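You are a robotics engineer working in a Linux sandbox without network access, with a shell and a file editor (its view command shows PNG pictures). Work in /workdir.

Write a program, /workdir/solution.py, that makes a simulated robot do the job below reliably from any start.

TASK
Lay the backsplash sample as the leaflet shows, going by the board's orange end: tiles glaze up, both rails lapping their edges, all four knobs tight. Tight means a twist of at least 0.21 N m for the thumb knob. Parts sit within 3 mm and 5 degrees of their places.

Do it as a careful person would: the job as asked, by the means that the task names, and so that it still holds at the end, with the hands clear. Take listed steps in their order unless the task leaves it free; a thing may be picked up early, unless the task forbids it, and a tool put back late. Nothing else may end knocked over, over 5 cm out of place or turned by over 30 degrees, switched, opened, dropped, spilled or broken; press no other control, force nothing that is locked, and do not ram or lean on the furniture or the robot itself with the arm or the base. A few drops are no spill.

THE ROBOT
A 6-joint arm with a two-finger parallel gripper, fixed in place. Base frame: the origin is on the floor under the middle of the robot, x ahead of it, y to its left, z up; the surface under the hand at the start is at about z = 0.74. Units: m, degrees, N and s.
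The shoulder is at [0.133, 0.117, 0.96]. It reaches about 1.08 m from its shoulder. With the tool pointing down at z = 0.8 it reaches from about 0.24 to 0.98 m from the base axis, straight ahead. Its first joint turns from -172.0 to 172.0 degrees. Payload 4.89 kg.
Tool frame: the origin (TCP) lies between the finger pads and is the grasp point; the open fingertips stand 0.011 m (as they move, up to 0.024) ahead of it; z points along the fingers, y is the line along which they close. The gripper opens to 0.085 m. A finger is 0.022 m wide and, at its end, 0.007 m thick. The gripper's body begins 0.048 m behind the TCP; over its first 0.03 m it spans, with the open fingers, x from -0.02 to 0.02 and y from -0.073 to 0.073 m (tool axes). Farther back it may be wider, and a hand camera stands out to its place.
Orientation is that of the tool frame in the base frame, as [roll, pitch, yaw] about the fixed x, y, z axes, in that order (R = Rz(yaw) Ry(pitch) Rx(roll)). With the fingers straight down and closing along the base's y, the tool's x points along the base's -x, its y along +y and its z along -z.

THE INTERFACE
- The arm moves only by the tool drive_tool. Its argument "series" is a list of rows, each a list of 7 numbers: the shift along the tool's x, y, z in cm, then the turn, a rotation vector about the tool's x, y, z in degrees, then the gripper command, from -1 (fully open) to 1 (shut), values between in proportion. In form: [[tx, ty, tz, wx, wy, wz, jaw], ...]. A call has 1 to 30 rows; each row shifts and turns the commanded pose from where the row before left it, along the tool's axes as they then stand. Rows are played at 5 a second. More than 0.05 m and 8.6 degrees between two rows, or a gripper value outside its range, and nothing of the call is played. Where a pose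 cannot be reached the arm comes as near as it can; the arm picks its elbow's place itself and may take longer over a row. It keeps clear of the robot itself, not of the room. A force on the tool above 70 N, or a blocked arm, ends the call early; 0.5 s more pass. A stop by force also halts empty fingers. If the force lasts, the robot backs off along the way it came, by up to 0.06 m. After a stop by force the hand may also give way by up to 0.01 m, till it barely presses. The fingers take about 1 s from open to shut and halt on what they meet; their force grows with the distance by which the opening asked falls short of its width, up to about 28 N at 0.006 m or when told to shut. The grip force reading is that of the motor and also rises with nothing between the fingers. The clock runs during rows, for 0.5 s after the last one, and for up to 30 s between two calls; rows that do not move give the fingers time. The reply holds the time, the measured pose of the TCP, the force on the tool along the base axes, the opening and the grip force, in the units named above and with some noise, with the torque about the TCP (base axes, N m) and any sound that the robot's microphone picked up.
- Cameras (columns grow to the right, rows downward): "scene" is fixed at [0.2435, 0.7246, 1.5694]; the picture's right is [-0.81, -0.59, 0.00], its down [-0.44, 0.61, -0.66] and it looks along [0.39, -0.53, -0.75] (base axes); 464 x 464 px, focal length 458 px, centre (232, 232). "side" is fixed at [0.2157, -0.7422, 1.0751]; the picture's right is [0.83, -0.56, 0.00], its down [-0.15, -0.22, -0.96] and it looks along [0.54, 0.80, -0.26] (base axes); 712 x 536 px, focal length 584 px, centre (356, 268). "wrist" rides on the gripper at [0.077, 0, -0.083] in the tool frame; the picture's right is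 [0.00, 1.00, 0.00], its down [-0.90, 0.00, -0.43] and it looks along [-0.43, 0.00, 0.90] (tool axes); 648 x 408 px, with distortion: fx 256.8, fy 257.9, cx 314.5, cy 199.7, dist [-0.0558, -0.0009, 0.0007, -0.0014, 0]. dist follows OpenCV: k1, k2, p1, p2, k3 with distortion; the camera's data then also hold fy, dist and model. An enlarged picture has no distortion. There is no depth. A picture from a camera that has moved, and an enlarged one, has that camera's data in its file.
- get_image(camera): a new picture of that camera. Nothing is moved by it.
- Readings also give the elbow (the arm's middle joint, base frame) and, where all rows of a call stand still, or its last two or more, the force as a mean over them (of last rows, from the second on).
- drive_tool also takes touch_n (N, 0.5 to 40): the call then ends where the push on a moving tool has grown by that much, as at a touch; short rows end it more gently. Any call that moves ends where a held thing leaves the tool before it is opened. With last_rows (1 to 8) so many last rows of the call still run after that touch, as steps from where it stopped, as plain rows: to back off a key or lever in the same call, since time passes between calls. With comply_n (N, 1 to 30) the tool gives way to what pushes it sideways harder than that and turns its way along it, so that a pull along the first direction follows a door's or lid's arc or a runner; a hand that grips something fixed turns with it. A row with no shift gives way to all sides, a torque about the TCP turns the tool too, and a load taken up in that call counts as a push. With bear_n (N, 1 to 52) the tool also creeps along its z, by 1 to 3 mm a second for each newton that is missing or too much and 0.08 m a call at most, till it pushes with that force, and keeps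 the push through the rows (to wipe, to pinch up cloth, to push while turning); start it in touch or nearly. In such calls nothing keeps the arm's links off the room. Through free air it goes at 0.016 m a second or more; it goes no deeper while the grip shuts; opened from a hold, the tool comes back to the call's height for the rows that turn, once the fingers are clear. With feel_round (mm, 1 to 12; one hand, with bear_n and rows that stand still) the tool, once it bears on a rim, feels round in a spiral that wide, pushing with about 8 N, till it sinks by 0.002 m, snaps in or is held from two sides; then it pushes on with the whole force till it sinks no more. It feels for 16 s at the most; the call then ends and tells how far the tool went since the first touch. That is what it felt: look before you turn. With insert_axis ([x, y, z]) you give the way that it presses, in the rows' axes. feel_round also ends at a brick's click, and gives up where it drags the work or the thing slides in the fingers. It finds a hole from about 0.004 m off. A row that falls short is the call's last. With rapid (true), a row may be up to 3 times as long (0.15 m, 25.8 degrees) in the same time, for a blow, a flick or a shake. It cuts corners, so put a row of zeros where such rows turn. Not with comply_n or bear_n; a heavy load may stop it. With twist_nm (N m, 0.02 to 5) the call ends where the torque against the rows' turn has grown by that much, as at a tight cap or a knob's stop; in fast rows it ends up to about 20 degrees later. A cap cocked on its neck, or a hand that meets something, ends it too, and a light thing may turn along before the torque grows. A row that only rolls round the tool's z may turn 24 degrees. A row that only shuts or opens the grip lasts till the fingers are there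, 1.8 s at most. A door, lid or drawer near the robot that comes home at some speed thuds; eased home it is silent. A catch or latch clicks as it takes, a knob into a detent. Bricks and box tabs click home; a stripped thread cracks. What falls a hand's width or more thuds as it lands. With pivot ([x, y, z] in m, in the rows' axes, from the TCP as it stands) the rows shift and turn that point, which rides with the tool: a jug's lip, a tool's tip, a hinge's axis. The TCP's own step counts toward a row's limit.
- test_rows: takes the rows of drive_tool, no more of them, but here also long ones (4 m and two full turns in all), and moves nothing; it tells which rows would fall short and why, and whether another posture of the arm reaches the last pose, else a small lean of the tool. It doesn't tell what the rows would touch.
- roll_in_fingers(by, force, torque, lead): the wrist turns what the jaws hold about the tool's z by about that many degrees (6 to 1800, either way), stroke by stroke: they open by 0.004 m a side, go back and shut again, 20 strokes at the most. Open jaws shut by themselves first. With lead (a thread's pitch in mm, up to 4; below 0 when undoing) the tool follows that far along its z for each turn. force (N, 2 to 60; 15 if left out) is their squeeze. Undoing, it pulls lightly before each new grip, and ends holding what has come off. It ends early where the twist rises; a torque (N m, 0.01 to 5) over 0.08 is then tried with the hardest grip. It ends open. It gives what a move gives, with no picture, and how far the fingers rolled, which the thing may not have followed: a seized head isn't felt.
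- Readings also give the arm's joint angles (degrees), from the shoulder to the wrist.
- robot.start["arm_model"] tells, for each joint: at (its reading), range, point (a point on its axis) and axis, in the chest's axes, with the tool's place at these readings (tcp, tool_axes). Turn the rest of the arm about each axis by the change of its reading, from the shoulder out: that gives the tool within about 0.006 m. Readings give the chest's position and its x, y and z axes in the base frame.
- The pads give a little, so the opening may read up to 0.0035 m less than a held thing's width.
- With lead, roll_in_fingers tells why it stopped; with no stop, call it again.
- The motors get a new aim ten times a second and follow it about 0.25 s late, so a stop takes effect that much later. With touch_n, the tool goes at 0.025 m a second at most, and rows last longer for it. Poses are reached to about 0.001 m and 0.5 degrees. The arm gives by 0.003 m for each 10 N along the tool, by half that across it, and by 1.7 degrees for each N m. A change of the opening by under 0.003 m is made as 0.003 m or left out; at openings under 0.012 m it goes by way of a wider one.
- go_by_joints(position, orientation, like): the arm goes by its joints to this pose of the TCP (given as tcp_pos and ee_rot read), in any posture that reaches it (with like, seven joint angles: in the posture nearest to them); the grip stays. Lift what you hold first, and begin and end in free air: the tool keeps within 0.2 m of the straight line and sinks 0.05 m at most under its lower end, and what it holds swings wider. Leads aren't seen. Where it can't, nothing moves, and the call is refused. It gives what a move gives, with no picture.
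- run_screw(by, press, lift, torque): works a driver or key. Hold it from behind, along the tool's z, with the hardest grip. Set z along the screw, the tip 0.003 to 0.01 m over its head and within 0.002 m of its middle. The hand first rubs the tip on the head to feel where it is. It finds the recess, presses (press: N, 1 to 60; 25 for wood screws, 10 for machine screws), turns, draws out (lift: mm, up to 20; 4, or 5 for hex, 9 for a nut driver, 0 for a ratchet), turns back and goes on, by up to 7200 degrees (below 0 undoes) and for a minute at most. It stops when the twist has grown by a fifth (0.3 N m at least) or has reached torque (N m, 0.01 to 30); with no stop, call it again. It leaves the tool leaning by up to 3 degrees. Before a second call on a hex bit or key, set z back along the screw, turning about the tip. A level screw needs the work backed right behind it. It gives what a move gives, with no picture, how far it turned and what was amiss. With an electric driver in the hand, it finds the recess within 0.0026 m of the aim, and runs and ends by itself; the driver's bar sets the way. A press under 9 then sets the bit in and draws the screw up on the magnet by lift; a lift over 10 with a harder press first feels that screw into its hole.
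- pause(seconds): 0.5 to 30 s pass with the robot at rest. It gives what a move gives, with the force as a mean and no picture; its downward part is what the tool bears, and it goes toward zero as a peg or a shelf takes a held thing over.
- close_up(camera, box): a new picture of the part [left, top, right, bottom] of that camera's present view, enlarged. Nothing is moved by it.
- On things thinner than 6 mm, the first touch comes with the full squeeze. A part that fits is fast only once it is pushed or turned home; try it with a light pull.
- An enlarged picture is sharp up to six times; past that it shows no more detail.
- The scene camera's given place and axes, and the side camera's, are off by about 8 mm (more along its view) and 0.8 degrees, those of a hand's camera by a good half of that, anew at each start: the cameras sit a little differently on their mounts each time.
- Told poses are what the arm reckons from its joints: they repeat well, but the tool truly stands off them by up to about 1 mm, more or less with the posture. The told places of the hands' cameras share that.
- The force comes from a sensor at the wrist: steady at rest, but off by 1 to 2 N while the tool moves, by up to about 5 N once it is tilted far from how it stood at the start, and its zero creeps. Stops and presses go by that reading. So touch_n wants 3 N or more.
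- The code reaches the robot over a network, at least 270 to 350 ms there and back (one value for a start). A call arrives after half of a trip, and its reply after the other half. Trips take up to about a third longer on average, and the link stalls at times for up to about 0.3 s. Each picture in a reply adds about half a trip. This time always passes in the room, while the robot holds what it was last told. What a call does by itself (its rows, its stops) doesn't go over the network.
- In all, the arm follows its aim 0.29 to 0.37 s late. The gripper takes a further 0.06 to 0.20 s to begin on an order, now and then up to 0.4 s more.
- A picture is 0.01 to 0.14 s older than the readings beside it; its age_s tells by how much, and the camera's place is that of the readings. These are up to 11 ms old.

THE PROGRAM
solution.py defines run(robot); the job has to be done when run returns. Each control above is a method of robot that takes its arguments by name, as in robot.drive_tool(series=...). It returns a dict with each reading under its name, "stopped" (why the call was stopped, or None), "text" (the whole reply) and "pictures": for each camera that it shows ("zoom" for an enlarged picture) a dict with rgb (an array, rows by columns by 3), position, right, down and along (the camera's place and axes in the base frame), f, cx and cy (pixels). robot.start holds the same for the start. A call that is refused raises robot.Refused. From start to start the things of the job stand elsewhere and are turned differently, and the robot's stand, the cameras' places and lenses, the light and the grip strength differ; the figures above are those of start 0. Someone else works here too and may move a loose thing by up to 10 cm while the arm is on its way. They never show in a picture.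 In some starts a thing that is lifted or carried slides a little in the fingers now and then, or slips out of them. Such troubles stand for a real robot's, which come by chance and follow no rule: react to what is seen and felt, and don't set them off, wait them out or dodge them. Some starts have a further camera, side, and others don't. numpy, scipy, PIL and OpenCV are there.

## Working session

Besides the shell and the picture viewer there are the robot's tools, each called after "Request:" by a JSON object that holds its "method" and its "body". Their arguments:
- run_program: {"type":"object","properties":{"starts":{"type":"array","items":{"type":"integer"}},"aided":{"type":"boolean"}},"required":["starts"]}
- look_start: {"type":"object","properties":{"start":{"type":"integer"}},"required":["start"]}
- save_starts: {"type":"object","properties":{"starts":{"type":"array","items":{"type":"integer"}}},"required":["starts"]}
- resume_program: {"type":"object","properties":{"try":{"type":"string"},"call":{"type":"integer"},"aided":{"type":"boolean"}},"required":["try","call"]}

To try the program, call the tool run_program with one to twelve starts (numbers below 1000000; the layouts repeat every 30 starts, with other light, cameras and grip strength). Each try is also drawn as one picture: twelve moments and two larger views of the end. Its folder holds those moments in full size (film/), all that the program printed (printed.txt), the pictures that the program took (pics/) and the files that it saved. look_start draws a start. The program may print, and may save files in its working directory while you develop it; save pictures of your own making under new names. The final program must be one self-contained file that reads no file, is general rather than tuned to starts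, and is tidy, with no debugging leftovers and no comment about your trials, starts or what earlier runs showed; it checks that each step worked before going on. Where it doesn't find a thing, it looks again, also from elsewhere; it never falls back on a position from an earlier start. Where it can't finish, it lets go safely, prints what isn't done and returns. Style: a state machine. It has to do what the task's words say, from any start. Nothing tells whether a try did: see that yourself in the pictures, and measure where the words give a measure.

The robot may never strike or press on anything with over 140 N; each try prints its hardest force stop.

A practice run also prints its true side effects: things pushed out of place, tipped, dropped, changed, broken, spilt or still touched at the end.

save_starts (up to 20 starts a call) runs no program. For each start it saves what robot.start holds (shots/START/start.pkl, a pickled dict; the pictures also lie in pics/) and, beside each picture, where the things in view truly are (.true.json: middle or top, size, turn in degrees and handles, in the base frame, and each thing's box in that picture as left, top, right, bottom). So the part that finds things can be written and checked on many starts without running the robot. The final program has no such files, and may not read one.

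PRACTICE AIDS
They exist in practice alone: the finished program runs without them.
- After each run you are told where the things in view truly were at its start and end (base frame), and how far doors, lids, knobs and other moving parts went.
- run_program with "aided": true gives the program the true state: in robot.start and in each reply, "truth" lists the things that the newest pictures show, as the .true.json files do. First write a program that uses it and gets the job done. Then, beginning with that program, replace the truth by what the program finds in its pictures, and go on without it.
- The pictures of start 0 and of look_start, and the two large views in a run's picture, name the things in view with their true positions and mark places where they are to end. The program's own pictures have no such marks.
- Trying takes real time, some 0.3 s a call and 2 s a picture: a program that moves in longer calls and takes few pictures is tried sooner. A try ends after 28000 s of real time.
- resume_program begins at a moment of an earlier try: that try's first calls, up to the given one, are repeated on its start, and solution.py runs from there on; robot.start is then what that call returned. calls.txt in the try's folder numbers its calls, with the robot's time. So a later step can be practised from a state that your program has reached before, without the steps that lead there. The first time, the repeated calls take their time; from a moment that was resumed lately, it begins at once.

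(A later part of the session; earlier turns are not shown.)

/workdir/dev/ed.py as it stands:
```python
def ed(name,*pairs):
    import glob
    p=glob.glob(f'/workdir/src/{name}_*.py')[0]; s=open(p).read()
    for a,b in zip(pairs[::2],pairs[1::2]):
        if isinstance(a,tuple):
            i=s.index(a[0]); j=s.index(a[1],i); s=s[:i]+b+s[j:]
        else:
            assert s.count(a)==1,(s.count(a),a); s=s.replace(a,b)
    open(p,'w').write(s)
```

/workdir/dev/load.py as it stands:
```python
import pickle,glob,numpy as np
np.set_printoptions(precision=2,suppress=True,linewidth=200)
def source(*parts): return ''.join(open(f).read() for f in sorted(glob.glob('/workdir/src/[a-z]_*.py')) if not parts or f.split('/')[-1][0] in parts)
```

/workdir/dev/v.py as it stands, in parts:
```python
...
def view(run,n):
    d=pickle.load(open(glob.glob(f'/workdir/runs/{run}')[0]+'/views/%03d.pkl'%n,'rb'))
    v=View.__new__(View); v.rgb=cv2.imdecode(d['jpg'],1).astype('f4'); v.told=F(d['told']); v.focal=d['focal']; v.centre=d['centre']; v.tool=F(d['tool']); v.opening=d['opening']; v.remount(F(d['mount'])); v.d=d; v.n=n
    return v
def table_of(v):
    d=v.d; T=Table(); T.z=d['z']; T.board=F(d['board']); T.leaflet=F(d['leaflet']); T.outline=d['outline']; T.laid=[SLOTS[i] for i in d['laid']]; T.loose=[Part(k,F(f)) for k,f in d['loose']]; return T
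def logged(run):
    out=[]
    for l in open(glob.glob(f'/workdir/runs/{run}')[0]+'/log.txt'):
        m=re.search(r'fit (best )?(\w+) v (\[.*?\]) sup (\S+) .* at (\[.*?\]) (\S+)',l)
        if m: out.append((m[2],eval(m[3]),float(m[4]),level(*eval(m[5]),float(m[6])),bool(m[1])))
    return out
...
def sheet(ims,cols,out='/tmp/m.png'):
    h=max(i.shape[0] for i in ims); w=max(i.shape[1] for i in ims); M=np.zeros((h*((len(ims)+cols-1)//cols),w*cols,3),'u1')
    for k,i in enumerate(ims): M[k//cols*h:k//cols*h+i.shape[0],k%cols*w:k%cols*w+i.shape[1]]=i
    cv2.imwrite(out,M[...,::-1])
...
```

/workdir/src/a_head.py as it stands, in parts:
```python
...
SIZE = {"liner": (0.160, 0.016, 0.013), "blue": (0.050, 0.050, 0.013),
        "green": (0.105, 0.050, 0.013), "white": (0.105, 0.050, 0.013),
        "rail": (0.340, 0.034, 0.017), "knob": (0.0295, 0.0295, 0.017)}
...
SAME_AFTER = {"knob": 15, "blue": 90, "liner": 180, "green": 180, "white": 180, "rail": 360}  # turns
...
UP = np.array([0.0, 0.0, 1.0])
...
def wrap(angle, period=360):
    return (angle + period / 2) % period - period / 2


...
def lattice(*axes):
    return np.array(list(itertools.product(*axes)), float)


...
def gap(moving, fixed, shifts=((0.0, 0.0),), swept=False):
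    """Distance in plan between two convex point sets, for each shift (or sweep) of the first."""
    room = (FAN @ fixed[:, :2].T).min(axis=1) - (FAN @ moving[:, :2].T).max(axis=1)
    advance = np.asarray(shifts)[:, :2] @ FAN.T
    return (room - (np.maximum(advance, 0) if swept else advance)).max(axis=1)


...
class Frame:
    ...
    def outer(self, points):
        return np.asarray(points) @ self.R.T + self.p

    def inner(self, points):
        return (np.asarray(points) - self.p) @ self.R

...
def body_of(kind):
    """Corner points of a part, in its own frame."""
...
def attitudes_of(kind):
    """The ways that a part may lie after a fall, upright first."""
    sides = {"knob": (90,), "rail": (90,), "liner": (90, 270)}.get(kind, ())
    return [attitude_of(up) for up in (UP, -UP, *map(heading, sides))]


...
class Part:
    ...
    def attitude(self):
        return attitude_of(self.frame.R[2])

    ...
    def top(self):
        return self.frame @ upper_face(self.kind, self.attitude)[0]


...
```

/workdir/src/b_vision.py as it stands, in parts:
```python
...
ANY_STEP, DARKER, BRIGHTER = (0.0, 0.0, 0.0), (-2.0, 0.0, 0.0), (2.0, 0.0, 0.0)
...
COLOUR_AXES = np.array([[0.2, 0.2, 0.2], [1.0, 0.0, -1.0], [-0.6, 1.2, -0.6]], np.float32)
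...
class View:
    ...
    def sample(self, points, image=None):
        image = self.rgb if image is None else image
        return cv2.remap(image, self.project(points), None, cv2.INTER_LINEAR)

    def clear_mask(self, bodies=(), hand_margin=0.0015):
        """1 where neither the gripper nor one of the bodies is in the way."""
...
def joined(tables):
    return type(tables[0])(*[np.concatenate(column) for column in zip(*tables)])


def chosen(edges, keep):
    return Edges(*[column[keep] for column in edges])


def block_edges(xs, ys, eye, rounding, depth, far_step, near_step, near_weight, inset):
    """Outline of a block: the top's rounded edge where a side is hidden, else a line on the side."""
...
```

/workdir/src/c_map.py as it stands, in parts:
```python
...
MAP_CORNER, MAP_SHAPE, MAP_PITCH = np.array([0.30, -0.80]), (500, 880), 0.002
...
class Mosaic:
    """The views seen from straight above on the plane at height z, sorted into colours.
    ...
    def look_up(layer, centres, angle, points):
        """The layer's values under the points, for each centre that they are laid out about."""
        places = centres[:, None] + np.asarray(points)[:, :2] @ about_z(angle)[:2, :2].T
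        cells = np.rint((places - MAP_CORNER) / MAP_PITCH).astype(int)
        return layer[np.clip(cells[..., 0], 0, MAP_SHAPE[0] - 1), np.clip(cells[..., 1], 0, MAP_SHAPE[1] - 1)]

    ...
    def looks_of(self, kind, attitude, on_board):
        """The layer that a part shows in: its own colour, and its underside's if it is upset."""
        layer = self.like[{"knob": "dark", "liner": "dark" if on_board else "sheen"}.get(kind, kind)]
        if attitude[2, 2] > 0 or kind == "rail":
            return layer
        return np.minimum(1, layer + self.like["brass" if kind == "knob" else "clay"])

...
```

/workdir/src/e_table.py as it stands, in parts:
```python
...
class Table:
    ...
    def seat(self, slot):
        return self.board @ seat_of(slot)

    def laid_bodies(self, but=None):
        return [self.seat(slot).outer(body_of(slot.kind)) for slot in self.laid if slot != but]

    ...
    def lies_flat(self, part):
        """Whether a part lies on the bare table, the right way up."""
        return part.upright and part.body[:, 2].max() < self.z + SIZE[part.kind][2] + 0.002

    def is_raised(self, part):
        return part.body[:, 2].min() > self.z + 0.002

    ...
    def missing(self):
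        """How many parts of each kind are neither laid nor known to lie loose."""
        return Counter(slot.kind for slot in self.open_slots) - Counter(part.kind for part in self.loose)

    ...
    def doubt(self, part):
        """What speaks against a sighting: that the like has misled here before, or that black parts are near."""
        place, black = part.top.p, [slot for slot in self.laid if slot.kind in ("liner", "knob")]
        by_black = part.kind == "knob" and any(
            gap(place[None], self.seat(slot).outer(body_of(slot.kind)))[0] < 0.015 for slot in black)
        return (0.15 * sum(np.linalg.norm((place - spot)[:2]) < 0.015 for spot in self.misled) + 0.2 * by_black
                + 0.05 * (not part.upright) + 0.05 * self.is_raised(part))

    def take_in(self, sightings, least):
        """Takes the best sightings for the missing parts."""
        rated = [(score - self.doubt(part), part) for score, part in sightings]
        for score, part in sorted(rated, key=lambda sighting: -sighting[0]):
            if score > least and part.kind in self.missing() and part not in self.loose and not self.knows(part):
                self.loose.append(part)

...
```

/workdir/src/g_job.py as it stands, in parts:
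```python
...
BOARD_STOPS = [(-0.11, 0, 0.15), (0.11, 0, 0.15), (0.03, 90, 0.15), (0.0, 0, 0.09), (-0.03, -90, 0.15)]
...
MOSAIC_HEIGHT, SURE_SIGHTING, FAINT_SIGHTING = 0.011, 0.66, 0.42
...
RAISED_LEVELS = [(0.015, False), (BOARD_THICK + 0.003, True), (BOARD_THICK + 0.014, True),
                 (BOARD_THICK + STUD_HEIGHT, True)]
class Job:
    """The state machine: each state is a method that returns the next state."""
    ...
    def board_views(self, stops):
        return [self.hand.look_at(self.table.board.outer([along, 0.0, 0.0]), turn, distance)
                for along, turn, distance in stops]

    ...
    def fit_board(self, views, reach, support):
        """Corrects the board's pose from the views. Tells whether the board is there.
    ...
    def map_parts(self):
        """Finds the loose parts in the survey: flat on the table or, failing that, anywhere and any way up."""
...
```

```bash
cd /workdir && for r in 183 194; do echo == $r; grep -n "TROUBLE\|search" runs/025_start$r/log.txt | awk '/DEVDROP knob/{c++} c>=3' | cut -c1-165 | sed 's/ v \[/ [/' | head -44; done
```

```text
== 183
916: 3299.0 TROUBLE align DEVDROP knob at [0.799, 0.112, 0.832] w 0.0412
929: 3363.9     search knob [360, 361, 362] sup 0.83 from [0.884, 0.044, 0.77] 8 to [0.886, 0.046, 0.7522] 8.0 up [0.0, 0.0, -1.0] low 0.0
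960: 3499.4     search knob [363, 364, 365] sup 0.93 from [0.792, -0.164, 0.757] 135 to [0.7926, -0.1635, 0.7572] 47.5 up [0.0, 0.0, 1.0] low 0.0
998: 3758.8 TROUBLE make_plan no knob part shows w 0.0443
1011: 3822.8     search knob [383, 384, 385] sup 0.38 from [0.76, 0.096, 0.78] 0 to [0.7537, 0.084, 0.8093] 78.7 up [0.11, 0.04, 0.99] low 51.1
1016: 3853.7     search knob [386, 387, 388] sup 0.46 from [0.638, 0.094, 0.818] 178 to [0.6381, 0.0992, 0.7912] -102.8 up [0.15, -0.02, 0.99] low 32.7
1020: 3853.7 TROUBLE make_plan no knob part shows w 0.0848
1033: 3930.0     search knob [399, 400, 401] sup 0.31 from [0.756, 0.096, 0.791] 0 to [0.7565, 0.1099, 0.8004] 23.4 up [0.07, -0.01, 1.0] low 42.6
1038: 3960.1     search knob [402, 403, 404] sup 0.46 from [0.638, 0.098, 0.818] 0 to [0.6527, 0.0947, 0.7932] 108.1 up [0.04, 0.02, 1.0] low 35.6
1042: 3960.1 TROUBLE make_plan no knob part shows w 0.0848
1055: 4039.0     search knob [415, 416, 417] sup 0.33 from [0.608, 0.274, 0.793] 178 to [0.6091, 0.2528, 0.8048] 175.6 up [1.0, 0.01, 0.02] low 34.9
1060: 4072.0     search knob [418, 419, 420] sup 0.35 from [0.76, 0.096, 0.78] 0 to [0.7579, 0.1104, 0.8001] 29.6 up [0.07, 0.02, 1.0] low 42.3
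1065: 4099.9     search knob [421, 422, 423] sup 0.41 from [0.79, 0.27, 0.793] 0 to [0.7926, 0.2606, 0.8005] -131.8 up [0.79, -0.01, 0.62] low 33.4
1070: 4128.1     search knob [424, 425, 426] sup 0.47 from [0.644, 0.096, 0.793] 0 to [0.6383, 0.0955, 0.7858] -6.2 up [0.06, 0.01, 1.0] low 28.0
1075: 4153.8     search knob [427, 428, 429] sup 0.32 from [0.586, 0.244, 0.793] 93 to [0.6053, 0.2484, 0.7903] -103.4 up [0.06, -0.04, 1.0] low 32.4
1079: 4153.8 TROUBLE make_plan no knob part shows w 0.0848
1092: 4229.8     search knob [440, 441, 442] sup 0.36 from [0.76, 0.096, 0.78] 0 to [0.7522, 0.113, 0.7985] -44.4 up [0.69, -0.01, 0.73] low 39.5
1097: 4258.0     search knob [443, 444, 445] sup 0.47 from [0.638, 0.094, 0.818] 178 to [0.6374, 0.0978, 0.7939] -94.3 up [0.07, -0.03, 1.0] low 36.0
1101: 4258.0 TROUBLE make_plan no knob part shows w 0.0848
1114: 4335.1     search knob [456, 457, 458] sup 0.34 from [0.758, 0.096, 0.78] 0 to [0.7523, 0.1128, 0.7977] -46.1 up [0.67, -0.04, 0.74] low 38.6
1118: 4335.1 TROUBLE make_plan no knob part shows w 0.0848
1131: 4413.6     search knob [469, 470, 471] sup 0.33 from [0.758, 0.096, 0.78] 0 to [0.7519, 0.1095, 0.7978] -36.9 up [0.66, -0.03, 0.75] low 38.6
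1136: 4441.5     search knob [472, 473, 474] sup 0.33 from [0.608, 0.274, 0.793] 178 to [0.6243, 0.2708, 0.7976] -83.4 up [0.98, -0.01, -0.2] low 27.3
1141: 4469.5     search knob [475, 476, 477] sup 0.46 from [0.642, 0.094, 0.793] 178 to [0.6377, 0.0939, 0.789] -22.0 up [0.03, 0.0, 1.0] low 31.5
1146: 4496.5     search knob [478, 479, 480] sup 0.32 from [0.578, 0.208, 0.818] 93 to [0.6033, 0.2088, 0.7932] -5.9 up [0.03, -0.01, 1.0] low 35.7
1150: 4496.5 TROUBLE make_plan no knob part shows w 0.0848
1163: 4573.2     search knob [491, 492, 493] sup 0.30 from [0.756, 0.096, 0.78] 0 to [0.7555, 0.1115, 0.8041] 35.9 up [0.01, -0.06, 1.0] low 46.3
1168: 4603.7     search knob [494, 495, 496] sup 0.45 from [0.638, 0.094, 0.818] 0 to [0.6372, 0.0985, 0.7956] -103.4 up [0.14, -0.04, 0.99] low 37.2
1173: 4629.8     search knob [497, 498, 499] sup 0.24 from [0.582, 0.136, 0.804] 93 to [0.592, 0.1176, 0.8001] 144.3 up [0.06, 0.01, 1.0] low 42.4
1177: 4629.8 TROUBLE make_plan no knob part shows w 0.0848
1190: 4710.3     search knob [510, 511, 512] sup 0.31 from [0.756, 0.096, 0.791] 0 to [0.7564, 0.0821, 0.8032] -79.9 up [0.09, 0.05, 0.99] low 45.0
1195: 4740.9     search knob [513, 514, 515] sup 0.26 from [0.946, -0.584, 0.77] 178 to [0.9486, -0.5932, 0.7928] -127.2 up [1.0, 0.0, 0.0] low 23.1
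1200: 4779.0     search knob [516, 517, 518] sup 0.31 from [0.774, 0.762, 0.785] 178 to [0.7743, 0.7737, 0.8075] -85.4 up [0.99, -0.0, -0.14] low 37.3
1205: 4810.8     search knob [519, 520, 521] sup 0.48 from [0.638, 0.098, 0.818] 0 to [0.6358, 0.0979, 0.794] 12.5 up [0.08, -0.02, 1.0] low 36.0
1209: 4810.8 TROUBLE make_plan no knob part shows w 0.0848
1222: 4890.3     search knob [532, 533, 534] sup 0.36 from [0.76, 0.096, 0.78] 0 to [0.7541, 0.113, 0.7979] -48.5 up [0.69, -0.02, 0.73] low 38.8
1227: 4919.8     search knob [535, 536, 537] sup 0.44 from [0.632, 0.096, 0.793] 93 to [0.6383, 0.0962, 0.7877] -41.8 up [0.01, 0.0, 1.0] low 30.5
1232: 4949.8     search knob [538, 539, 540] sup 0.92 from [0.674, 0.094, 0.805] 0 to [0.682, 0.1051, 0.7903] 154.8 up [0.05, 0.03, 1.0] low 32.6
1248: 5006.9     search knob [542, 543, 544] sup 0.97 from [0.54, 0.1, 0.757] 135 to [0.5404, 0.1007, 0.7572] 135.9 up [0.0, 0.0, 1.0] low 0.0
1259: 5049.6 TROUBLE align DEVDROP knob at [0.556, 0.132, 0.832] w 0.0412
1272: 5110.3     search knob [556, 557, 558] sup 0.96 from [0.574, 0.07, 0.757] 0 to [0.5705, 0.0699, 0.7572] 19.9 up [-0.0, 0.0, 1.0] low 0.0
== 194
913: 3363.1 TROUBLE align DEVDROP knob at [0.71, 0.008, 0.833] w 0.0403
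926: 3427.0     search knob [343, 344, 345] sup 0.37 from [0.778, -0.016, 0.791] 0 to [0.7933, -0.0175, 0.7892] -162.8 up [0.12, -0.01, 0.99] low 31.1
931: 3456.7     search knob [346, 347, 348] sup 0.31 from [0.626, -0.68, 0.77] 42 to [0.6248, -0.6721, 0.7908] -90.2 up [0.97, -0.0, 0.26] low 20.7
936: 3484.1     search knob [349, 350, 351] sup 0.54 from [0.662, -0.008, 0.804] 93 to [0.6651, -0.0119, 0.7941] -36.0 up [0.03, -0.0, 1.0] low 36.8
942: 3511.0     search knob [352, 353, 354] sup 0.94 from [0.584, -0.05, 0.757] 0 to [0.5843, -0.0512, 0.7571] 166.0 up [0.0, 0.0, 1.0] low 0.0
980: 3777.4 TROUBLE make_plan no knob part shows w 0.0439
993: 3845.4     search knob [372, 373, 374] sup 0.34 from [0.824, 0.156, 0.793] 0 to [0.8205, 0.1357, 0.7902] -43.4 up [0.1, -0.02, 1.0] low 32.3
998: 3872.2     search knob [375, 376, 377] sup 0.44 from [0.904, 0.664, 0.785] 42 to [0.9246, 0.6728, 0.8131] -90.1 up [0.99, 0.0, -0.16] low 42.9
1003: 3905.7     search knob [378, 379, 380] sup 0.36 from [0.616, 0.086, 0.793] 76 to [0.6249, 0.0943, 0.7965] -71.7 up [0.09, -0.0, 1.0] low 38.6
1008: 3932.8     search knob [381, 382, 383] sup 0.51 from [0.664, -0.01, 0.818] 178 to [0.6656, -0.0033, 0.7886] -15.3 up [0.07, -0.07, 1.0] low 30.6
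1012: 3932.8 TROUBLE make_plan no knob part shows w 0.0853
1025: 4014.5     search knob [394, 395, 396] sup 0.39 from [0.784, -0.016, 0.791] 0 to [0.7834, -0.0161, 0.7872] -137.9 up [0.08, 0.05, 1.0] low 29.3
1030: 4044.7     search knob [397, 398, 399] sup 0.30 from [0.596, -0.68, 0.77] 42 to [0.604, -0.6717, 0.7922] -90.1 up [0.97, 0.0, 0.26] low 22.1
1034: 4044.7 TROUBLE make_plan no knob part shows w 0.0853
1048: 4129.6     search knob [410, 411, 412] sup 0.30 from [0.744, -0.092, 0.804] 93 to [0.7594, -0.0977, 0.7857] 64.6 up [0.01, -0.03, 1.0] low 28.3
1053: 4157.8     search knob [413, 414, 415] sup 0.40 from [0.78, -0.016, 0.791] 0 to [0.7838, -0.0164, 0.7871] -140.5 up [0.1, -0.01, 1.0] low 29.2
1058: 4188.8     search knob [416, 417, 418] sup 0.30 from [0.626, -0.68, 0.77] 42 to [0.6247, -0.672, 0.7907] -90.1 up [0.97, 0.0, 0.26] low 20.5
1063: 4188.8 TROUBLE inspect a place is out of the hand camera's reach w 0.0853
1076: 4272.1     search knob [429, 430, 431] sup 0.46 from [0.904, 0.664, 0.785] 51 to [0.9261, 0.6732, 0.8125] -89.9 up [0.99, 0.01, -0.16] low 42.3
1081: 4306.3     search knob [432, 433, 434] sup 0.34 from [0.824, 0.156, 0.793] 0 to [0.8217, 0.1357, 0.7945] 90.2 up [0.64, 0.0, 0.77] low 35.2
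1085: 4306.3 TROUBLE make_plan no knob part shows w 0.0853
1098: 4387.6     search knob [445, 446, 447] sup 0.38 from [0.786, -0.018, 0.78] 0 to [0.7942, -0.0171, 0.7858] -153.4 up [0.1, 0.01, 0.99] low 27.8
1103: 4419.0     search knob [448, 449, 450] sup 0.30 from [0.596, -0.68, 0.77] 42 to [0.5937, -0.6718, 0.7923] -90.3 up [0.97, -0.0, 0.26] low 22.2
1108: 4450.4     search knob [451, 452, 453] sup 0.52 from [0.66, -0.01, 0.818] 153 to [0.6645, -0.0117, 0.7952] -52.9 up [0.05, 0.0, 1.0] low 37.6
1112: 4450.4 TROUBLE make_plan no knob part shows w 0.0853
1125: 4528.5     search knob [464, 465, 466] sup 0.39 from [0.778, -0.018, 0.791] 0 to [0.7833, -0.0162, 0.7873] -179.0 up [0.04, 0.05, 1.0] low 29.7
1130: 4555.5     search knob [467, 468, 469] sup 0.51 from [0.66, -0.008, 0.804] 93 to [0.6642, -0.0076, 0.7899] -27.6 up [0.11, -0.01, 0.99] low 31.9
1135: 4584.8     search knob [470, 471, 472] sup 0.28 from [0.744, -0.094, 0.804] 93 to [0.7596, -0.0975, 0.785] 68.1 up [0.02, -0.03, 1.0] low 27.6
1139: 4584.8 TROUBLE make_plan no knob part shows w 0.0853
1152: 4666.8     search knob [483, 484, 485] sup 0.33 from [0.788, 0.68, 0.77] 0 to [0.7923, 0.6897, 0.8181] -89.7 up [1.0, -0.0, 0.0] low 48.5
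1157: 4695.9     search knob [486, 487, 488] sup 0.45 from [0.9, 0.666, 0.785] 42 to [0.9228, 0.6737, 0.8113] -89.9 up [0.99, 0.01, -0.15] low 41.1
1163: 4726.0     search knob [489, 490, 491] sup 0.48 from [0.914, 0.688, 0.757] 0 to [0.9163, 0.6759, 0.8127] -88.5 up [0.99, 0.0, -0.15] low 42.5
1164: 4726.0 TROUBLE inspect the knob part isn't where it was seen w 0.0853
1178: 4806.9     search knob [502, 503, 504] sup 0.41 from [0.784, -0.016, 0.791] 0 to [0.7937, -0.0176, 0.79] -147.6 up [0.02, 0.02, 1.0] low 32.6
1183: 4837.4     search knob [505, 506, 507] sup 0.30 from [0.596, -0.68, 0.77] 42 to [0.5935, -0.6717, 0.7925] -90.2 up [0.97, -0.0, 0.26] low 22.4
1187: 4837.4 TROUBLE make_plan no knob part shows w 0.0853
1200: 4899.9 TROUBLE inspect a place is out of the hand camera's reach w 0.0853
1213: 4972.8     search knob [528, 529, 530] sup 0.33 from [0.824, 0.156, 0.793] 0 to [0.8261, 0.164, 0.7846] 143.7 up [0.04, -0.01, 1.0] low 27.1
1218: 5001.2     search knob [531, 532, 533] sup 0.44 from [0.776, -0.016, 0.818] 0 to [0.7827, -0.0161, 0.7899] -113.3 up [0.08, 0.02, 1.0] low 32.1
1222: 5001.2 TROUBLE make_plan no knob part shows w 0.0853
1236: 5083.4     search knob [544, 545, 546] sup 0.32 from [0.598, -0.682, 0.77] 42 to [0.5999, -0.6721, 0.7922] -90.2 up [0.97, 0.0, 0.25] low 22.1
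1241: 5115.9     search knob [547, 548, 549] sup 0.41 from [0.78, -0.016, 0.791] 0 to [0.7936, -0.0175, 0.7893] 164.7 up [-0.0, 0.0, 1.0] low 32.2
1246: 5145.6     search knob [550, 551, 552] sup 0.54 from [0.658, -0.008, 0.818] 136 to [0.6628, -0.0058, 0.796] -51.4 up [0.16, -0.02, 0.99] low 37.7
1250: 5145.6 TROUBLE make_plan no knob part shows w 0.0853
```

```bash
cd /workdir && grep -n "measure_board" -A1 runs/025_start199/log.txt | grep "fit board" | sed -n 3p | cut -c1-80; grep -n "search" runs/025_start194/log.txt | tail -5 | cut -c1-170; python - <<'E'
import sys; sys.path.insert(0,'dev')
from v import *
n=[x[1] for x in logged('025_start199') if x[0]=='board' and len(x[1])==2][4]
print(n)
ims=[view('025_start199',k).rgb.astype('u1') for k in n]+[view('025_start183',538).rgb.astype('u1'),view('025_start194',349).rgb.astype('u1')]
sheet(ims,2)
E
```

```text
195-  600.5     fit board v [69, 70] sup 0.99 d [-1.12, 0.9, 0.0] [0.0, 0.0, -0.
1268: 5259.2     search knob v [566, 567, 568] sup 0.29 from [0.628, -0.68, 0.77] 34 to [0.618, -0.6715, 0.7921] -89.9 up [0.96, -0.0, 0.28] low 22.0
1273: 5288.6     search knob v [569, 570, 571] sup 0.93 from [0.69, -0.002, 0.805] 0 to [0.6954, -0.0054, 0.7909] -108.8 up [0.01, -0.06, 1.0] low 33.3
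1289: 5346.9     search knob v [573, 574, 575] sup 0.94 from [0.564, -0.008, 0.757] -90 to [0.565, -0.0075, 0.7571] 87.7 up [0.0, 0.0, 1.0] low 0.0
1313: 5445.2     search knob v [587, 588, 589] sup 0.77 from [0.68, -0.042, 0.804] 161 to [0.6823, -0.0432, 0.7861] -67.6 up [0.0, -0.03, -1.0] low 33.6
1336: 5559.9     search knob v [590, 591, 592] sup 0.97 from [0.552, -0.032, 0.757] -45 to [0.5524, -0.031, 0.7571] 74.8 up [-0.0, 0.0, 1.0] low 0.0
[69, 70]
```

View /tmp/m.png

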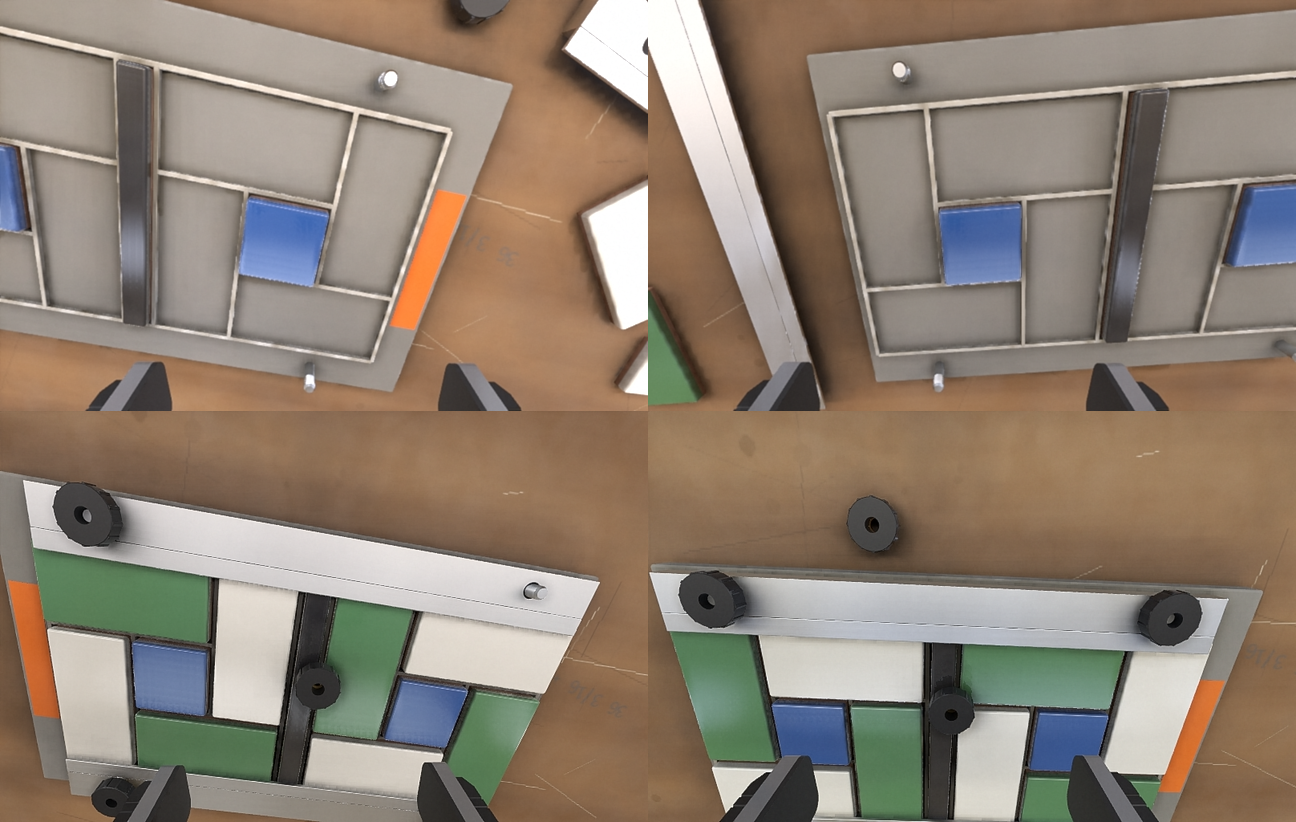

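```bash
cd /workdir && grep -n "TROUBLE\|search" runs/025_start189/log.txt | grep -A8 "no blue\|no rail" | cut -c1-165 | head -24; cat > dev/t23.py <<'E'
# rank of the true place among the sightings of saved surveys
import sys; sys.path.insert(0,'/workdir/dev')
import v as V
from v import *
from multiprocessing import Pool
CASES=[('025_start183',365,538,'knob',(.682,.105)),('025_start194',336,569,'knob',(.6954,-.0054)),('023_start165',378,493,'knob',(.709,.142)),('025_start199',115,160,'white',(.817,.219)),
       ('023_start177',222,309,'rail',(.7337,.1704)),('023_start167',15,35,'liner',(.5967,.1769))]
def surveys(run,a,b):
    for k,ns,s,f,_ in logged(run):
        if k=='board' and len(ns)==2 and a<=ns[0]<b and view(run,ns[0]).d['state']=='measure_board' and view(run,ns[0]-1).d['state']=='survey': yield ns[0]
def one(c):
    run,n,kind,p=c
    J=Job.__new__(Job); J.views=[view(run,k) for k in range(n-8,n)]; J.close_views=[view(run,n),view(run,n+1)]; J.table=T=table_of(view(run,n+2)); J.map_parts()
    order=[]
    for _ in range(40):
        q=[x for x in T.loose if x.kind==kind and not T.lies_flat(x)]
        if not q: break
        q=q[0]; d=np.linalg.norm(q.top.p[:2]-p); order.append(round(d*1000))
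        if d<(.018 if kind!='rail' else .03): return run,n,'rank',len(order),order[-1],round(float(q.top.p[2]),3)
        J.sightings=[(s,o) for s,o in J.sightings if o.kind!=kind or np.linalg.norm((o.top.p-q.top.p)[:2])>.012]
        T.misled.append(q.top.p); T.loose.remove(q); T.take_in(J.sightings,FAINT_SIGHTING)
    return run,n,'none of',len(order)
if __name__=='__main__':
    jobs=[(r,n,k,p) for r,a,b,k,p in CASES for n in sorted(set(surveys(r,a,b)))[:3]]
    for r in Pool(2).map(one,jobs,1): print(*r)
E
OMP_NUM_THREADS=1 python dev/t23.py
```

```text
158:  547.7 TROUBLE make_plan no blue part shows w 0.0
171:  614.5     search blue v [68, 69, 70] sup 0.00 from [0.804, 0.236, 0.801] 25 to [0.8067, 0.2364, 0.7925] 25.3 up [0.01, -0.01, 1.0] low 38.7
174:  614.5 TROUBLE make_plan no blue part shows w 0.0853
187:  678.8     search blue v [81, 82, 83] sup 0.96 from [0.912, -0.048, 0.753] 80 to [0.9061, -0.0516, 0.7639] 93.7 up [0.56, -0.01, -0.83] low -1.5
209:  767.5     search blue v [84, 85, 86] sup 0.81 from [0.672, -0.032, 0.753] -90 to [0.6711, -0.0321, 0.7533] -90.0 up [0.0, 0.0, 1.0] low 0.0
221:  789.4 TROUBLE align DEVDROP blue at [0.825, 0.046, 0.821] w 0.0619
234:  853.8     search blue v [98, 99, 100] sup 0.87 from [0.812, 0.036, 0.776] 0 to [0.8128, 0.0349, 0.7762] 2.9 up [0.0, -0.0, 1.0] low 22.8
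250:  898.0     search blue v [102, 103, 104] sup 0.81 from [0.672, 0.016, 0.753] 0 to [0.6704, 0.016, 0.7533] -0.3 up [0.0, 0.0, 1.0] low 0.0
332: 1111.8 TROUBLE align DEVDROP green at [0.852, 0.118, 0.821] w 0.0626
345: 1176.4     search green v [131, 132, 133] sup 0.97 from [0.852, 0.112, 0.776] 176 to [0.8486, 0.1118, 0.7807] 175.8 up [0.05, -0.23, 0.97] low 19.6
361: 1230.0     search green v [135, 136, 137] sup 0.73 from [0.624, 0.184, 0.753] 180 to [0.6237, 0.1834, 0.7533] -179.8 up [-0.0, 0.0, 1.0] low 0.0
--
782: 2684.0 TROUBLE make_plan no rail part shows w 0.0853
805: 2762.1     search rail v [318, 319, 320, 321] sup 0.93 from [0.8, -0.052, 0.757] 3 to [0.7965, -0.0523, 0.7573] 3.5 up [-0.0, 0.0, 1.0] low 0.0
818: 2806.6     search rail v [322, 323, 324, 325] sup 0.19 from [0.807, -0.082, 0.757] 4 to [0.7937, -0.073, 0.8008] 3.5 up [-0.01, -0.22, 0.98] low 41.7
819: 2806.6 TROUBLE inspect the rail part isn't where it was seen w 0.0853
843: 2887.5     search rail v [338, 339, 340, 341] sup 0.91 from [0.8, -0.052, 0.757] 5 to [0.7967, -0.0523, 0.7573] 3.4 up [-0.0, -0.0, 1.0] low 0.0
864: 2981.3     search rail v [352, 353, 354, 355] sup 0.87 from [0.76, -0.056, 0.757] 5 to [0.7558, -0.0549, 0.7573] 3.4 up [-0.0, 0.0, 1.0] low 0.0
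875: 3014.7 TROUBLE align DEVDROP rail at [0.728, 0.097, 0.827] w 0.0459
888: 3101.4     search rail v [367, 368, 369, 370] sup 0.96 from [0.744, 0.044, 0.791] -48 to [0.741, 0.0495, 0.7867] -50.7 up [0.16, 0.21, 0.96] low -0.5
915: 3173.2     search rail v [374, 375, 376, 377] sup 0.90 from [0.72, -0.092, 0.757] -30 to [0.7191, -0.092, 0.7573] -29.8 up [0.0, 0.0, 1.0] low -0.0
025_start183 381 none of 2
025_start183 397 none of 2
025_start183 413 none of 5
025_start194 341 none of 3
025_start194 370 none of 4
025_start194 392 none of 2
023_start165 386 none of 4
023_start165 408 none of 3
023_start165 427 none of 1
025_start199 118 none of 0
025_start199 128 none of 0
025_start199 138 none of 0
023_start177 231 none of 4
023_start177 261 none of 2
023_start177 282 rank 2 19 0.797
023_start167 23 none of 0
023_start167 33 rank 1 2 0.776
```

```bash
cd /workdir && cat > /tmp/a.py <<'E'
import sys; sys.path.insert(0,'dev')
from v import *
ims=[]
for run,n,p,rise in (('025_start183',381,(.682,.105),.039),('025_start194',341,(.6954,-.0054),.039),('023_start165',386,(.709,.142),.045),('025_start199',118,(.817,.219),.034)):
    S=[view(run,k) for k in range(n-8,n)]; C=[view(run,n),view(run,n+1)]; T=table_of(view(run,n+2))
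    black=[T.seat(s).outer(body_of(s.kind)) for s in T.laid if s.kind in('liner','knob')]
    for vs,cov in ((S,[]),(S,black),(C,[]),(S+C,black)):
        m=Mosaic(vs,T.z+MOSAIC_HEIGHT+rise,cov); c=np.rint((np.array(p)-MAP_CORNER)/MAP_PITCH).astype(int)
        im=np.clip(m.colour[c[0]-35:c[0]+35,c[1]-50:c[1]+50],0,255).astype('u1')[::-1,::-1]; ims.append(cv2.resize(im,None,fx=3,fy=3,interpolation=0))
sheet(ims,4)
E
python /tmp/a.py
```

```text
(no output)
```

View /tmp/m.png

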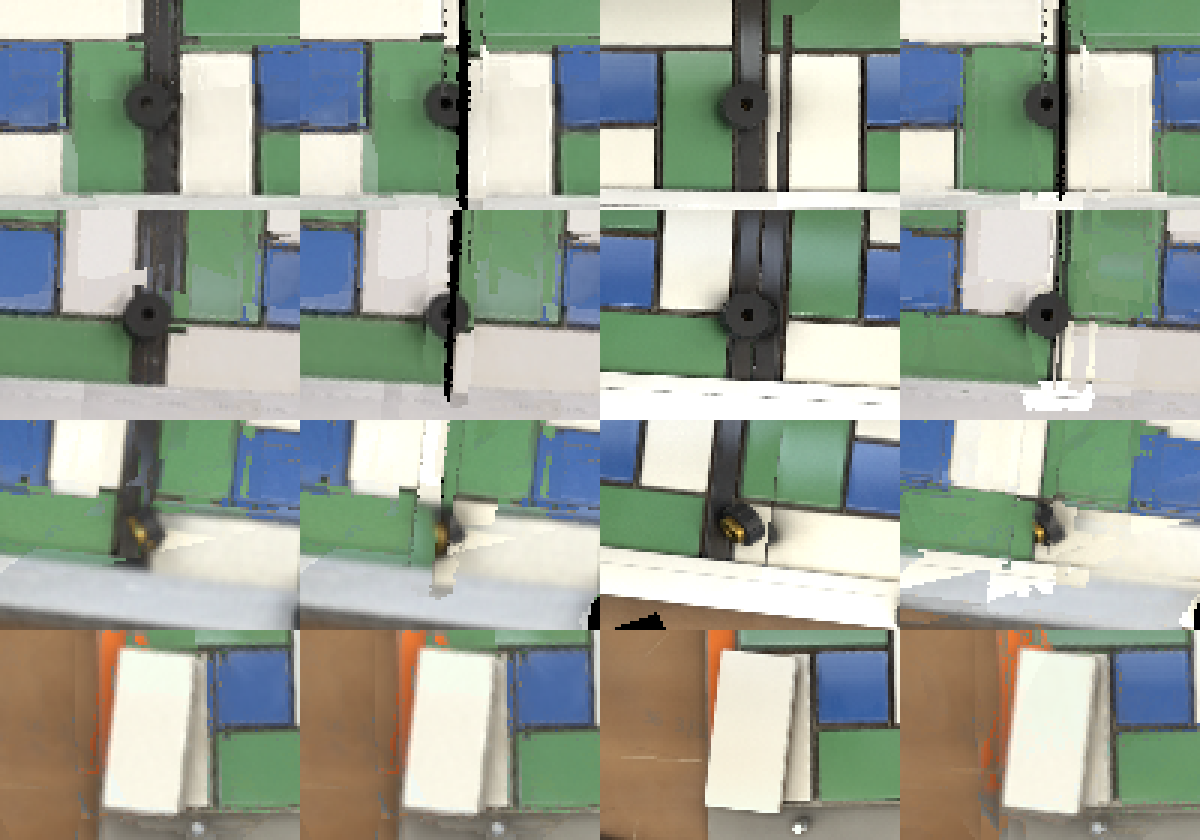

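```bash
cd /workdir && cat > /tmp/e.py <<'E'
import sys; sys.path.insert(0,'/workdir/dev')
from ed import ed
ed('c',
'''    Each cell takes the median of the views, which rids it of the glaze's highlights.
    """

    def __init__(self, views, z, covers=()):''',
'''    Each cell takes the median of the views, which rids it of the glaze's highlights. A view doesn't
    count where it shows one of the covers, and hardly counts where it shows one of the decoys.
    """

    def __init__(self, views, z, covers=(), decoys=()):''',
'''                weights.append((seen * steepness ** 4).astype(np.float32))''',
'''                trust = np.where(view.sample(points, view.clear_mask(decoys)) > 0.99, 1.0, 0.001)
                weights.append((seen * trust * steepness ** 4).astype(np.float32))''')
ed('e',
('    def knows(self','    def missing'),
'''    def twins(self, part):
        """The known parts of its kind that lie where the part does, seen from above."""
        known = self.loose + [Part(slot.kind, self.seat(slot)) for slot in self.laid]
        return [other for other in known if other is not part and other.kind == part.kind
                and (abs(other.top.inner(part.top.p))[:2] < [max(0.023, SIZE[part.kind][0] / 4), 0.023]).all()
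                and abs(wrap(part.top.angle - other.top.angle, min(180, SAME_AFTER[part.kind]))) < 20]

    def knows(self, part):
        """Whether a sighting is just another one of a known part; it may lie on top of a laid one, though."""
        if any(twin in self.loose or part.top.p[2] < twin.top.p[2] + 0.008 for twin in self.twins(part)):
            return True
        bodies = self.laid_bodies() + [other.body for other in self.loose if other is not part]
        return not self.is_raised(part) and any(gap(part.top.p[None], body)[0] < 0 for body in bodies)

''',
('    def doubt(self','    def slot_under'),
'''    def take_in(self, sightings, least):
        """Takes the best sightings for the missing parts; those that have misled before count for less."""
        rated = []
        for score, part in sightings:
            score -= 0.15 * sum(np.linalg.norm((part.top.p - spot)[:2]) < 0.015 for spot in self.misled)
            unlikely = 0.05 * (not part.upright) + 0.05 * self.is_raised(part) + 0.3 * bool(self.twins(part))
            rated += [(score - unlikely, part)] if score > least else []
        for _, part in sorted(rated, key=lambda sighting: -sighting[0]):
            if part.kind in self.missing() and part not in self.loose and not self.knows(part):
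                self.loose.append(part)

''')
ed('g',
'''        views = self.board_views(BOARD_STOPS[:2])
        if not (self.fit_board(views, 0.016''','''        self.close_views = views = self.board_views(BOARD_STOPS[:2])
        if not (self.fit_board(views, 0.016''',
'''        for rise, on_board in RAISED_LEVELS if table.missing() else []:
            mosaic = Mosaic(self.views, table.z + MOSAIC_HEIGHT + rise, covers)''',
'''        black = [table.seat(slot).outer(body_of(slot.kind)) for slot in table.laid if slot.kind in ("liner", "knob")]
        for rise, on_board in RAISED_LEVELS if table.missing() else []:
            mosaic = Mosaic(self.views + self.close_views * on_board, table.z + MOSAIC_HEIGHT + rise, covers, black)''',
'''        self.views, self.surveys, self.sightings, self.upset = [], 0, [], set()''',
'''        self.views, self.close_views, self.surveys, self.sightings, self.upset = [], [], 0, [], set()''')
E
python /tmp/e.py; sed -i "s/^CASES=\[/CASES=[('025_start189',50,80,'blue',(.906,-.0516)),('025_start189',290,318,'rail',(.7965,-.0523)),/" dev/t23.py; OMP_NUM_THREADS=1 python dev/t23.py
```

```text
025_start189 66 none of 1
025_start189 79 rank 1 7 0.753
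025_start189 296 none of 0
025_start189 314 none of 0
025_start183 381 rank 1 2 0.818
025_start183 397 rank 2 1 0.791
025_start183 413 rank 2 1 0.791
025_start194 341 rank 1 3 0.818
025_start194 370 rank 1 2 0.818
025_start194 392 rank 1 4 0.818
023_start165 386 rank 1 4 0.818
023_start165 408 rank 1 5 0.818
023_start165 427 rank 2 2 0.786
025_start199 118 rank 1 1 0.787
025_start199 128 rank 1 1 0.787
025_start199 138 rank 1 1 0.787
023_start177 231 rank 8 10 0.811
023_start177 261 none of 7
023_start177 282 none of 8
023_start167 23 rank 1 5 0.79
023_start167 33 rank 3 8 0.779
```

```bash
cd /workdir && cat > /tmp/a.py <<'E'
import sys; sys.path.insert(0,'dev')
from v import *
ims=[]
for run,n,p,kind in (('023_start177',261,(.7337,.1704),'rail'),('025_start189',296,(.7965,-.0523),'rail'),('025_start189',66,(.906,-.0516),'blue')):
    S=[view(run,k) for k in range(n-8,n)]; C=[view(run,n),view(run,n+1)]; T=table_of(view(run,n+2))
    J=Job.__new__(Job); J.views=S; J.close_views=C; J.table=T; J.map_parts()
    print(run,[(round(s,2),(o.top.p*1000).round().astype(int).tolist(),round(o.top.angle),int(o.attitude[2,2])) for s,o in sorted(J.sightings,key=lambda x:-x[0]) if o.kind==kind][:22])
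    for vs,rise in ((S,0),(S,.023),(S+C,.034)):
        m=Mosaic(vs,T.z+MOSAIC_HEIGHT+rise); c=np.rint((np.array(p)-MAP_CORNER)/MAP_PITCH).astype(int)
        im=np.clip(m.colour[c[0]-100:c[0]+100,c[1]-110:c[1]+110],0,255).astype('u1')[::-1,::-1]; ims.append(cv2.resize(im,None,fx=1.6,fy=1.6))
sheet(ims,3)
E
python /tmp/a.py
```

```text
023_start177 [(np.float64(0.75), [856, -24, 780], 85, 1), (np.float64(0.75), [856, -24, 780], 85, -1), (np.float64(0.72), [852, -24, 791], -95, 1), (np.float64(0.72), [852, -24, 791], -95, -1), (np.float64(0.65), [864, -26, 786], 85, 0), (np.float64(0.63), [858, -24, 797], 86, 0), (np.float64(0.63), [844, -26, 786], 83, 0), (np.float64(0.61), [846, -14, 811], 85, 0), (np.float64(0.61), [840, -22, 797], 83, 0), (np.float64(0.61), [844, -28, 805], 85, 1), (np.float64(0.61), [844, -28, 805], 85, -1), (np.float64(0.58), [830, -24, 811], 77, 0), (np.float64(0.57), [876, -36, 763], 82, 0), (np.float64(0.52), [664, -12, 780], -95, 1), (np.float64(0.52), [664, -12, 780], -95, -1), (np.float64(0.51), [664, -8, 791], -95, 1), (np.float64(0.51), [664, -8, 791], -95, -1), (np.float64(0.51), [674, -14, 797], -98, 0), (np.float64(0.5), [664, 4, 805], -98, 1), (np.float64(0.5), [664, 4, 805], -98, -1), (np.float64(0.5), [668, 6, 811], -97, 0), (np.float64(0.5), [648, -24, 797], -93, 0)]
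025_start189 []
025_start189 [(np.float64(0.85), [820, 236, 776], 0, 1), (np.float64(0.85), [820, 236, 776], 0, -1), (np.float64(0.69), [812, 240, 801], 5, 1), (np.float64(0.69), [812, 240, 801], 5, -1), (np.float64(0.67), [816, 236, 787], 10, 1), (np.float64(0.67), [816, 236, 787], 10, -1)]
```

View /tmp/m.png

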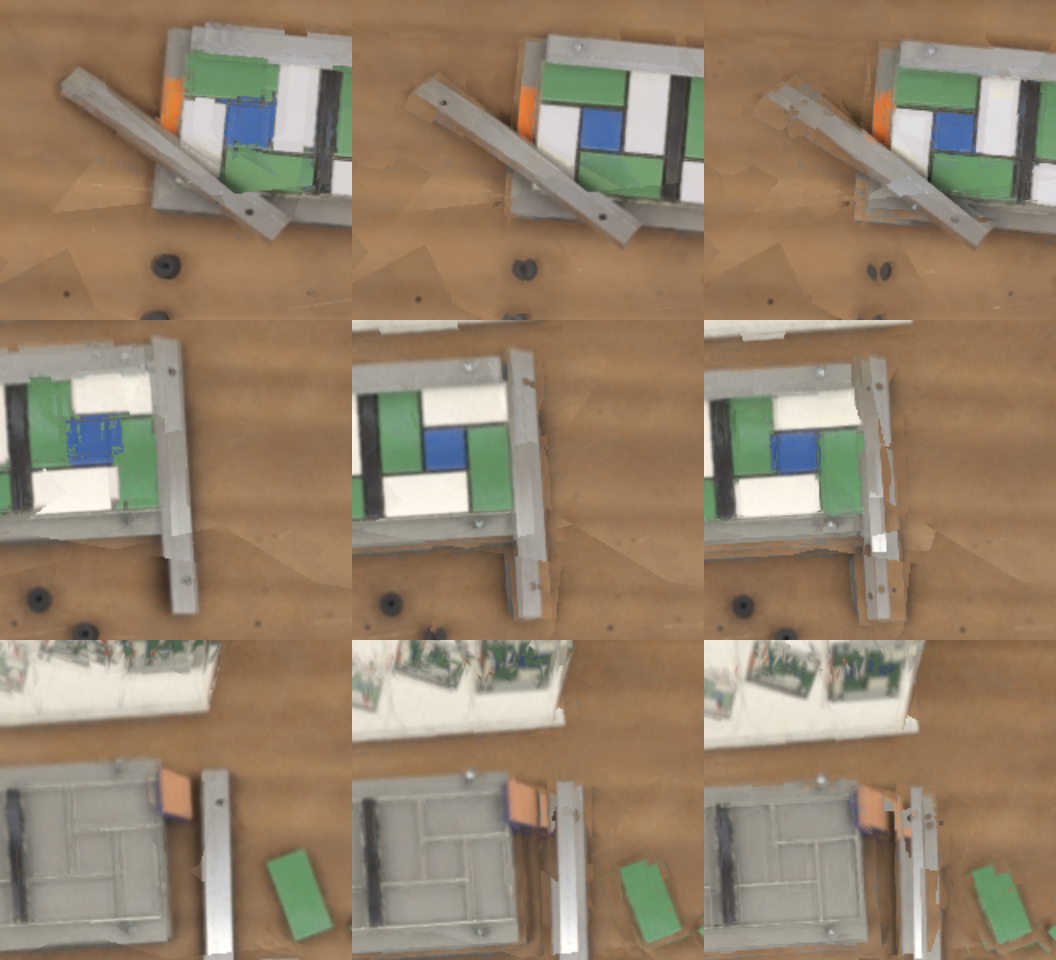

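```bash
cd /workdir && cat > /tmp/a.py <<'E'
import sys; sys.path.insert(0,'dev')
from v import *
for run,n,p,kind,a in (('023_start177',261,(.7337,.1704),'rail',-128),('023_start177',282,(.7337,.1704),'rail',-128),('025_start189',296,(.7965,-.0523),'rail',3.5),('025_start189',66,(.906,-.0516),'blue',93)):
    S=[view(run,k) for k in range(n-8,n)]; C=[view(run,n),view(run,n+1)]; T=table_of(view(run,n+2))
    for vs,rise in ((S,0),(S,.015),(S,.023),(S+C,.023),(S,.034),(S+C,.034)):
        m=Mosaic(vs,T.z+MOSAIC_HEIGHT+rise); L,W,_=SIZE[kind]; layer=m.looks_of(kind,attitudes_of(kind)[1],True)
        inside=lattice(np.linspace(-1,1,12)*(L/2-.004),np.linspace(-1,1,4)*(W/2-.004))
        o=joined([chosen(s,np.linspace(0,len(s.points)-1,6).astype(int)) for s in block_edges((-L/2,L/2),(-W/2,W/2),UP,0,0,ANY_STEP,ANY_STEP,1,.004)])
        cs=lattice(*[np.arange(-.016,.017,.002)]*2)+p; best=(0,)
        for ang in np.arange(a-4,a+4,.5):
            f=m.look_up(layer,cs,ang,inside).mean(1); w,b=[m.look_up(m.colour,cs,ang,o.points+r*o.outward) for r in(-.004,.005)]
            c=np.linalg.norm((w-b)@COLOUR_AXES.T,axis=-1); c=(c/(c+15)); s=f*c.mean(1); i=s.argmax()
            if s[i]>best[0]: best=(s[i],f[i],c[i].reshape(4,6).mean(1),(cs[i]-p)*1000)
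        print(run,n,len(vs),rise,'score %.2f fill %.2f'%best[:2],*best[2:])
E
python /tmp/a.py
```

```text
023_start177 261 8 0 score 0.49 fill 0.84 [0.59 0.35 0.67 0.71] [ 4. -4.]
023_start177 261 8 0.015 score 0.51 fill 0.86 [0.6  0.37 0.7  0.69] [ 0. -8.]
023_start177 261 8 0.023 score 0.50 fill 0.86 [0.65 0.32 0.7  0.66] [ -4. -10.]
023_start177 261 10 0.023 score 0.44 fill 0.81 [0.56 0.29 0.67 0.68] [ -4. -10.]
023_start177 261 8 0.034 score 0.44 fill 0.86 [0.63 0.2  0.6  0.61] [-12. -16.]
023_start177 261 10 0.034 score 0.42 fill 0.86 [0.53 0.15 0.67 0.6 ] [-16. -16.]
023_start177 282 8 0 score 0.46 fill 0.80 [0.5  0.48 0.66 0.67] [ 6. -6.]
023_start177 282 8 0.015 score 0.47 fill 0.81 [0.54 0.37 0.73 0.68] [  0. -10.]
023_start177 282 8 0.023 score 0.45 fill 0.81 [0.55 0.38 0.67 0.64] [  0. -10.]
023_start177 282 10 0.023 score 0.40 fill 0.79 [0.64 0.5  0.61 0.27] [-2. -2.]
023_start177 282 8 0.034 score 0.41 fill 0.80 [0.55 0.34 0.65 0.54] [ -6. -10.]
023_start177 282 10 0.034 score 0.41 fill 0.79 [0.51 0.72 0.63 0.23] [4. 2.]
025_start189 296 8 0 score 0.72 fill 1.00 [0.76 0.68 0.71 0.72] [4. 2.]
025_start189 296 8 0.015 score 0.75 fill 1.00 [0.76 0.71 0.74 0.78] [-2.  2.]
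025_start189 296 8 0.023 score 0.68 fill 0.97 [0.73 0.63 0.72 0.73] [-6.  2.]
025_start189 296 10 0.023 score 0.59 fill 0.90 [0.6  0.6  0.7  0.73] [-6.  4.]
025_start189 296 8 0.034 score 0.47 fill 0.87 [0.57 0.35 0.64 0.59] [-10.   4.]
025_start189 296 10 0.034 score 0.50 fill 0.87 [0.58 0.28 0.68 0.74] [-8. 10.]
025_start189 66 8 0 score 0.42 fill 0.59 [0.57 0.83 0.68 0.79] [ 8. -8.]
025_start189 66 8 0.015 score 0.35 fill 0.52 [0.53 0.85 0.68 0.65] [ 2. -4.]
025_start189 66 8 0.023 score 0.39 fill 0.54 [0.55 0.83 0.81 0.67] [-6. -2.]
025_start189 66 10 0.023 score 0.34 fill 0.51 [0.54 0.7  0.75 0.65] [-6.  8.]
025_start189 66 8 0.034 score 0.34 fill 0.50 [0.5  0.69 0.72 0.78] [-10.  -2.]
025_start189 66 10 0.034 score 0.30 fill 0.46 [0.49 0.84 0.68 0.63] [-8.  0.]
```

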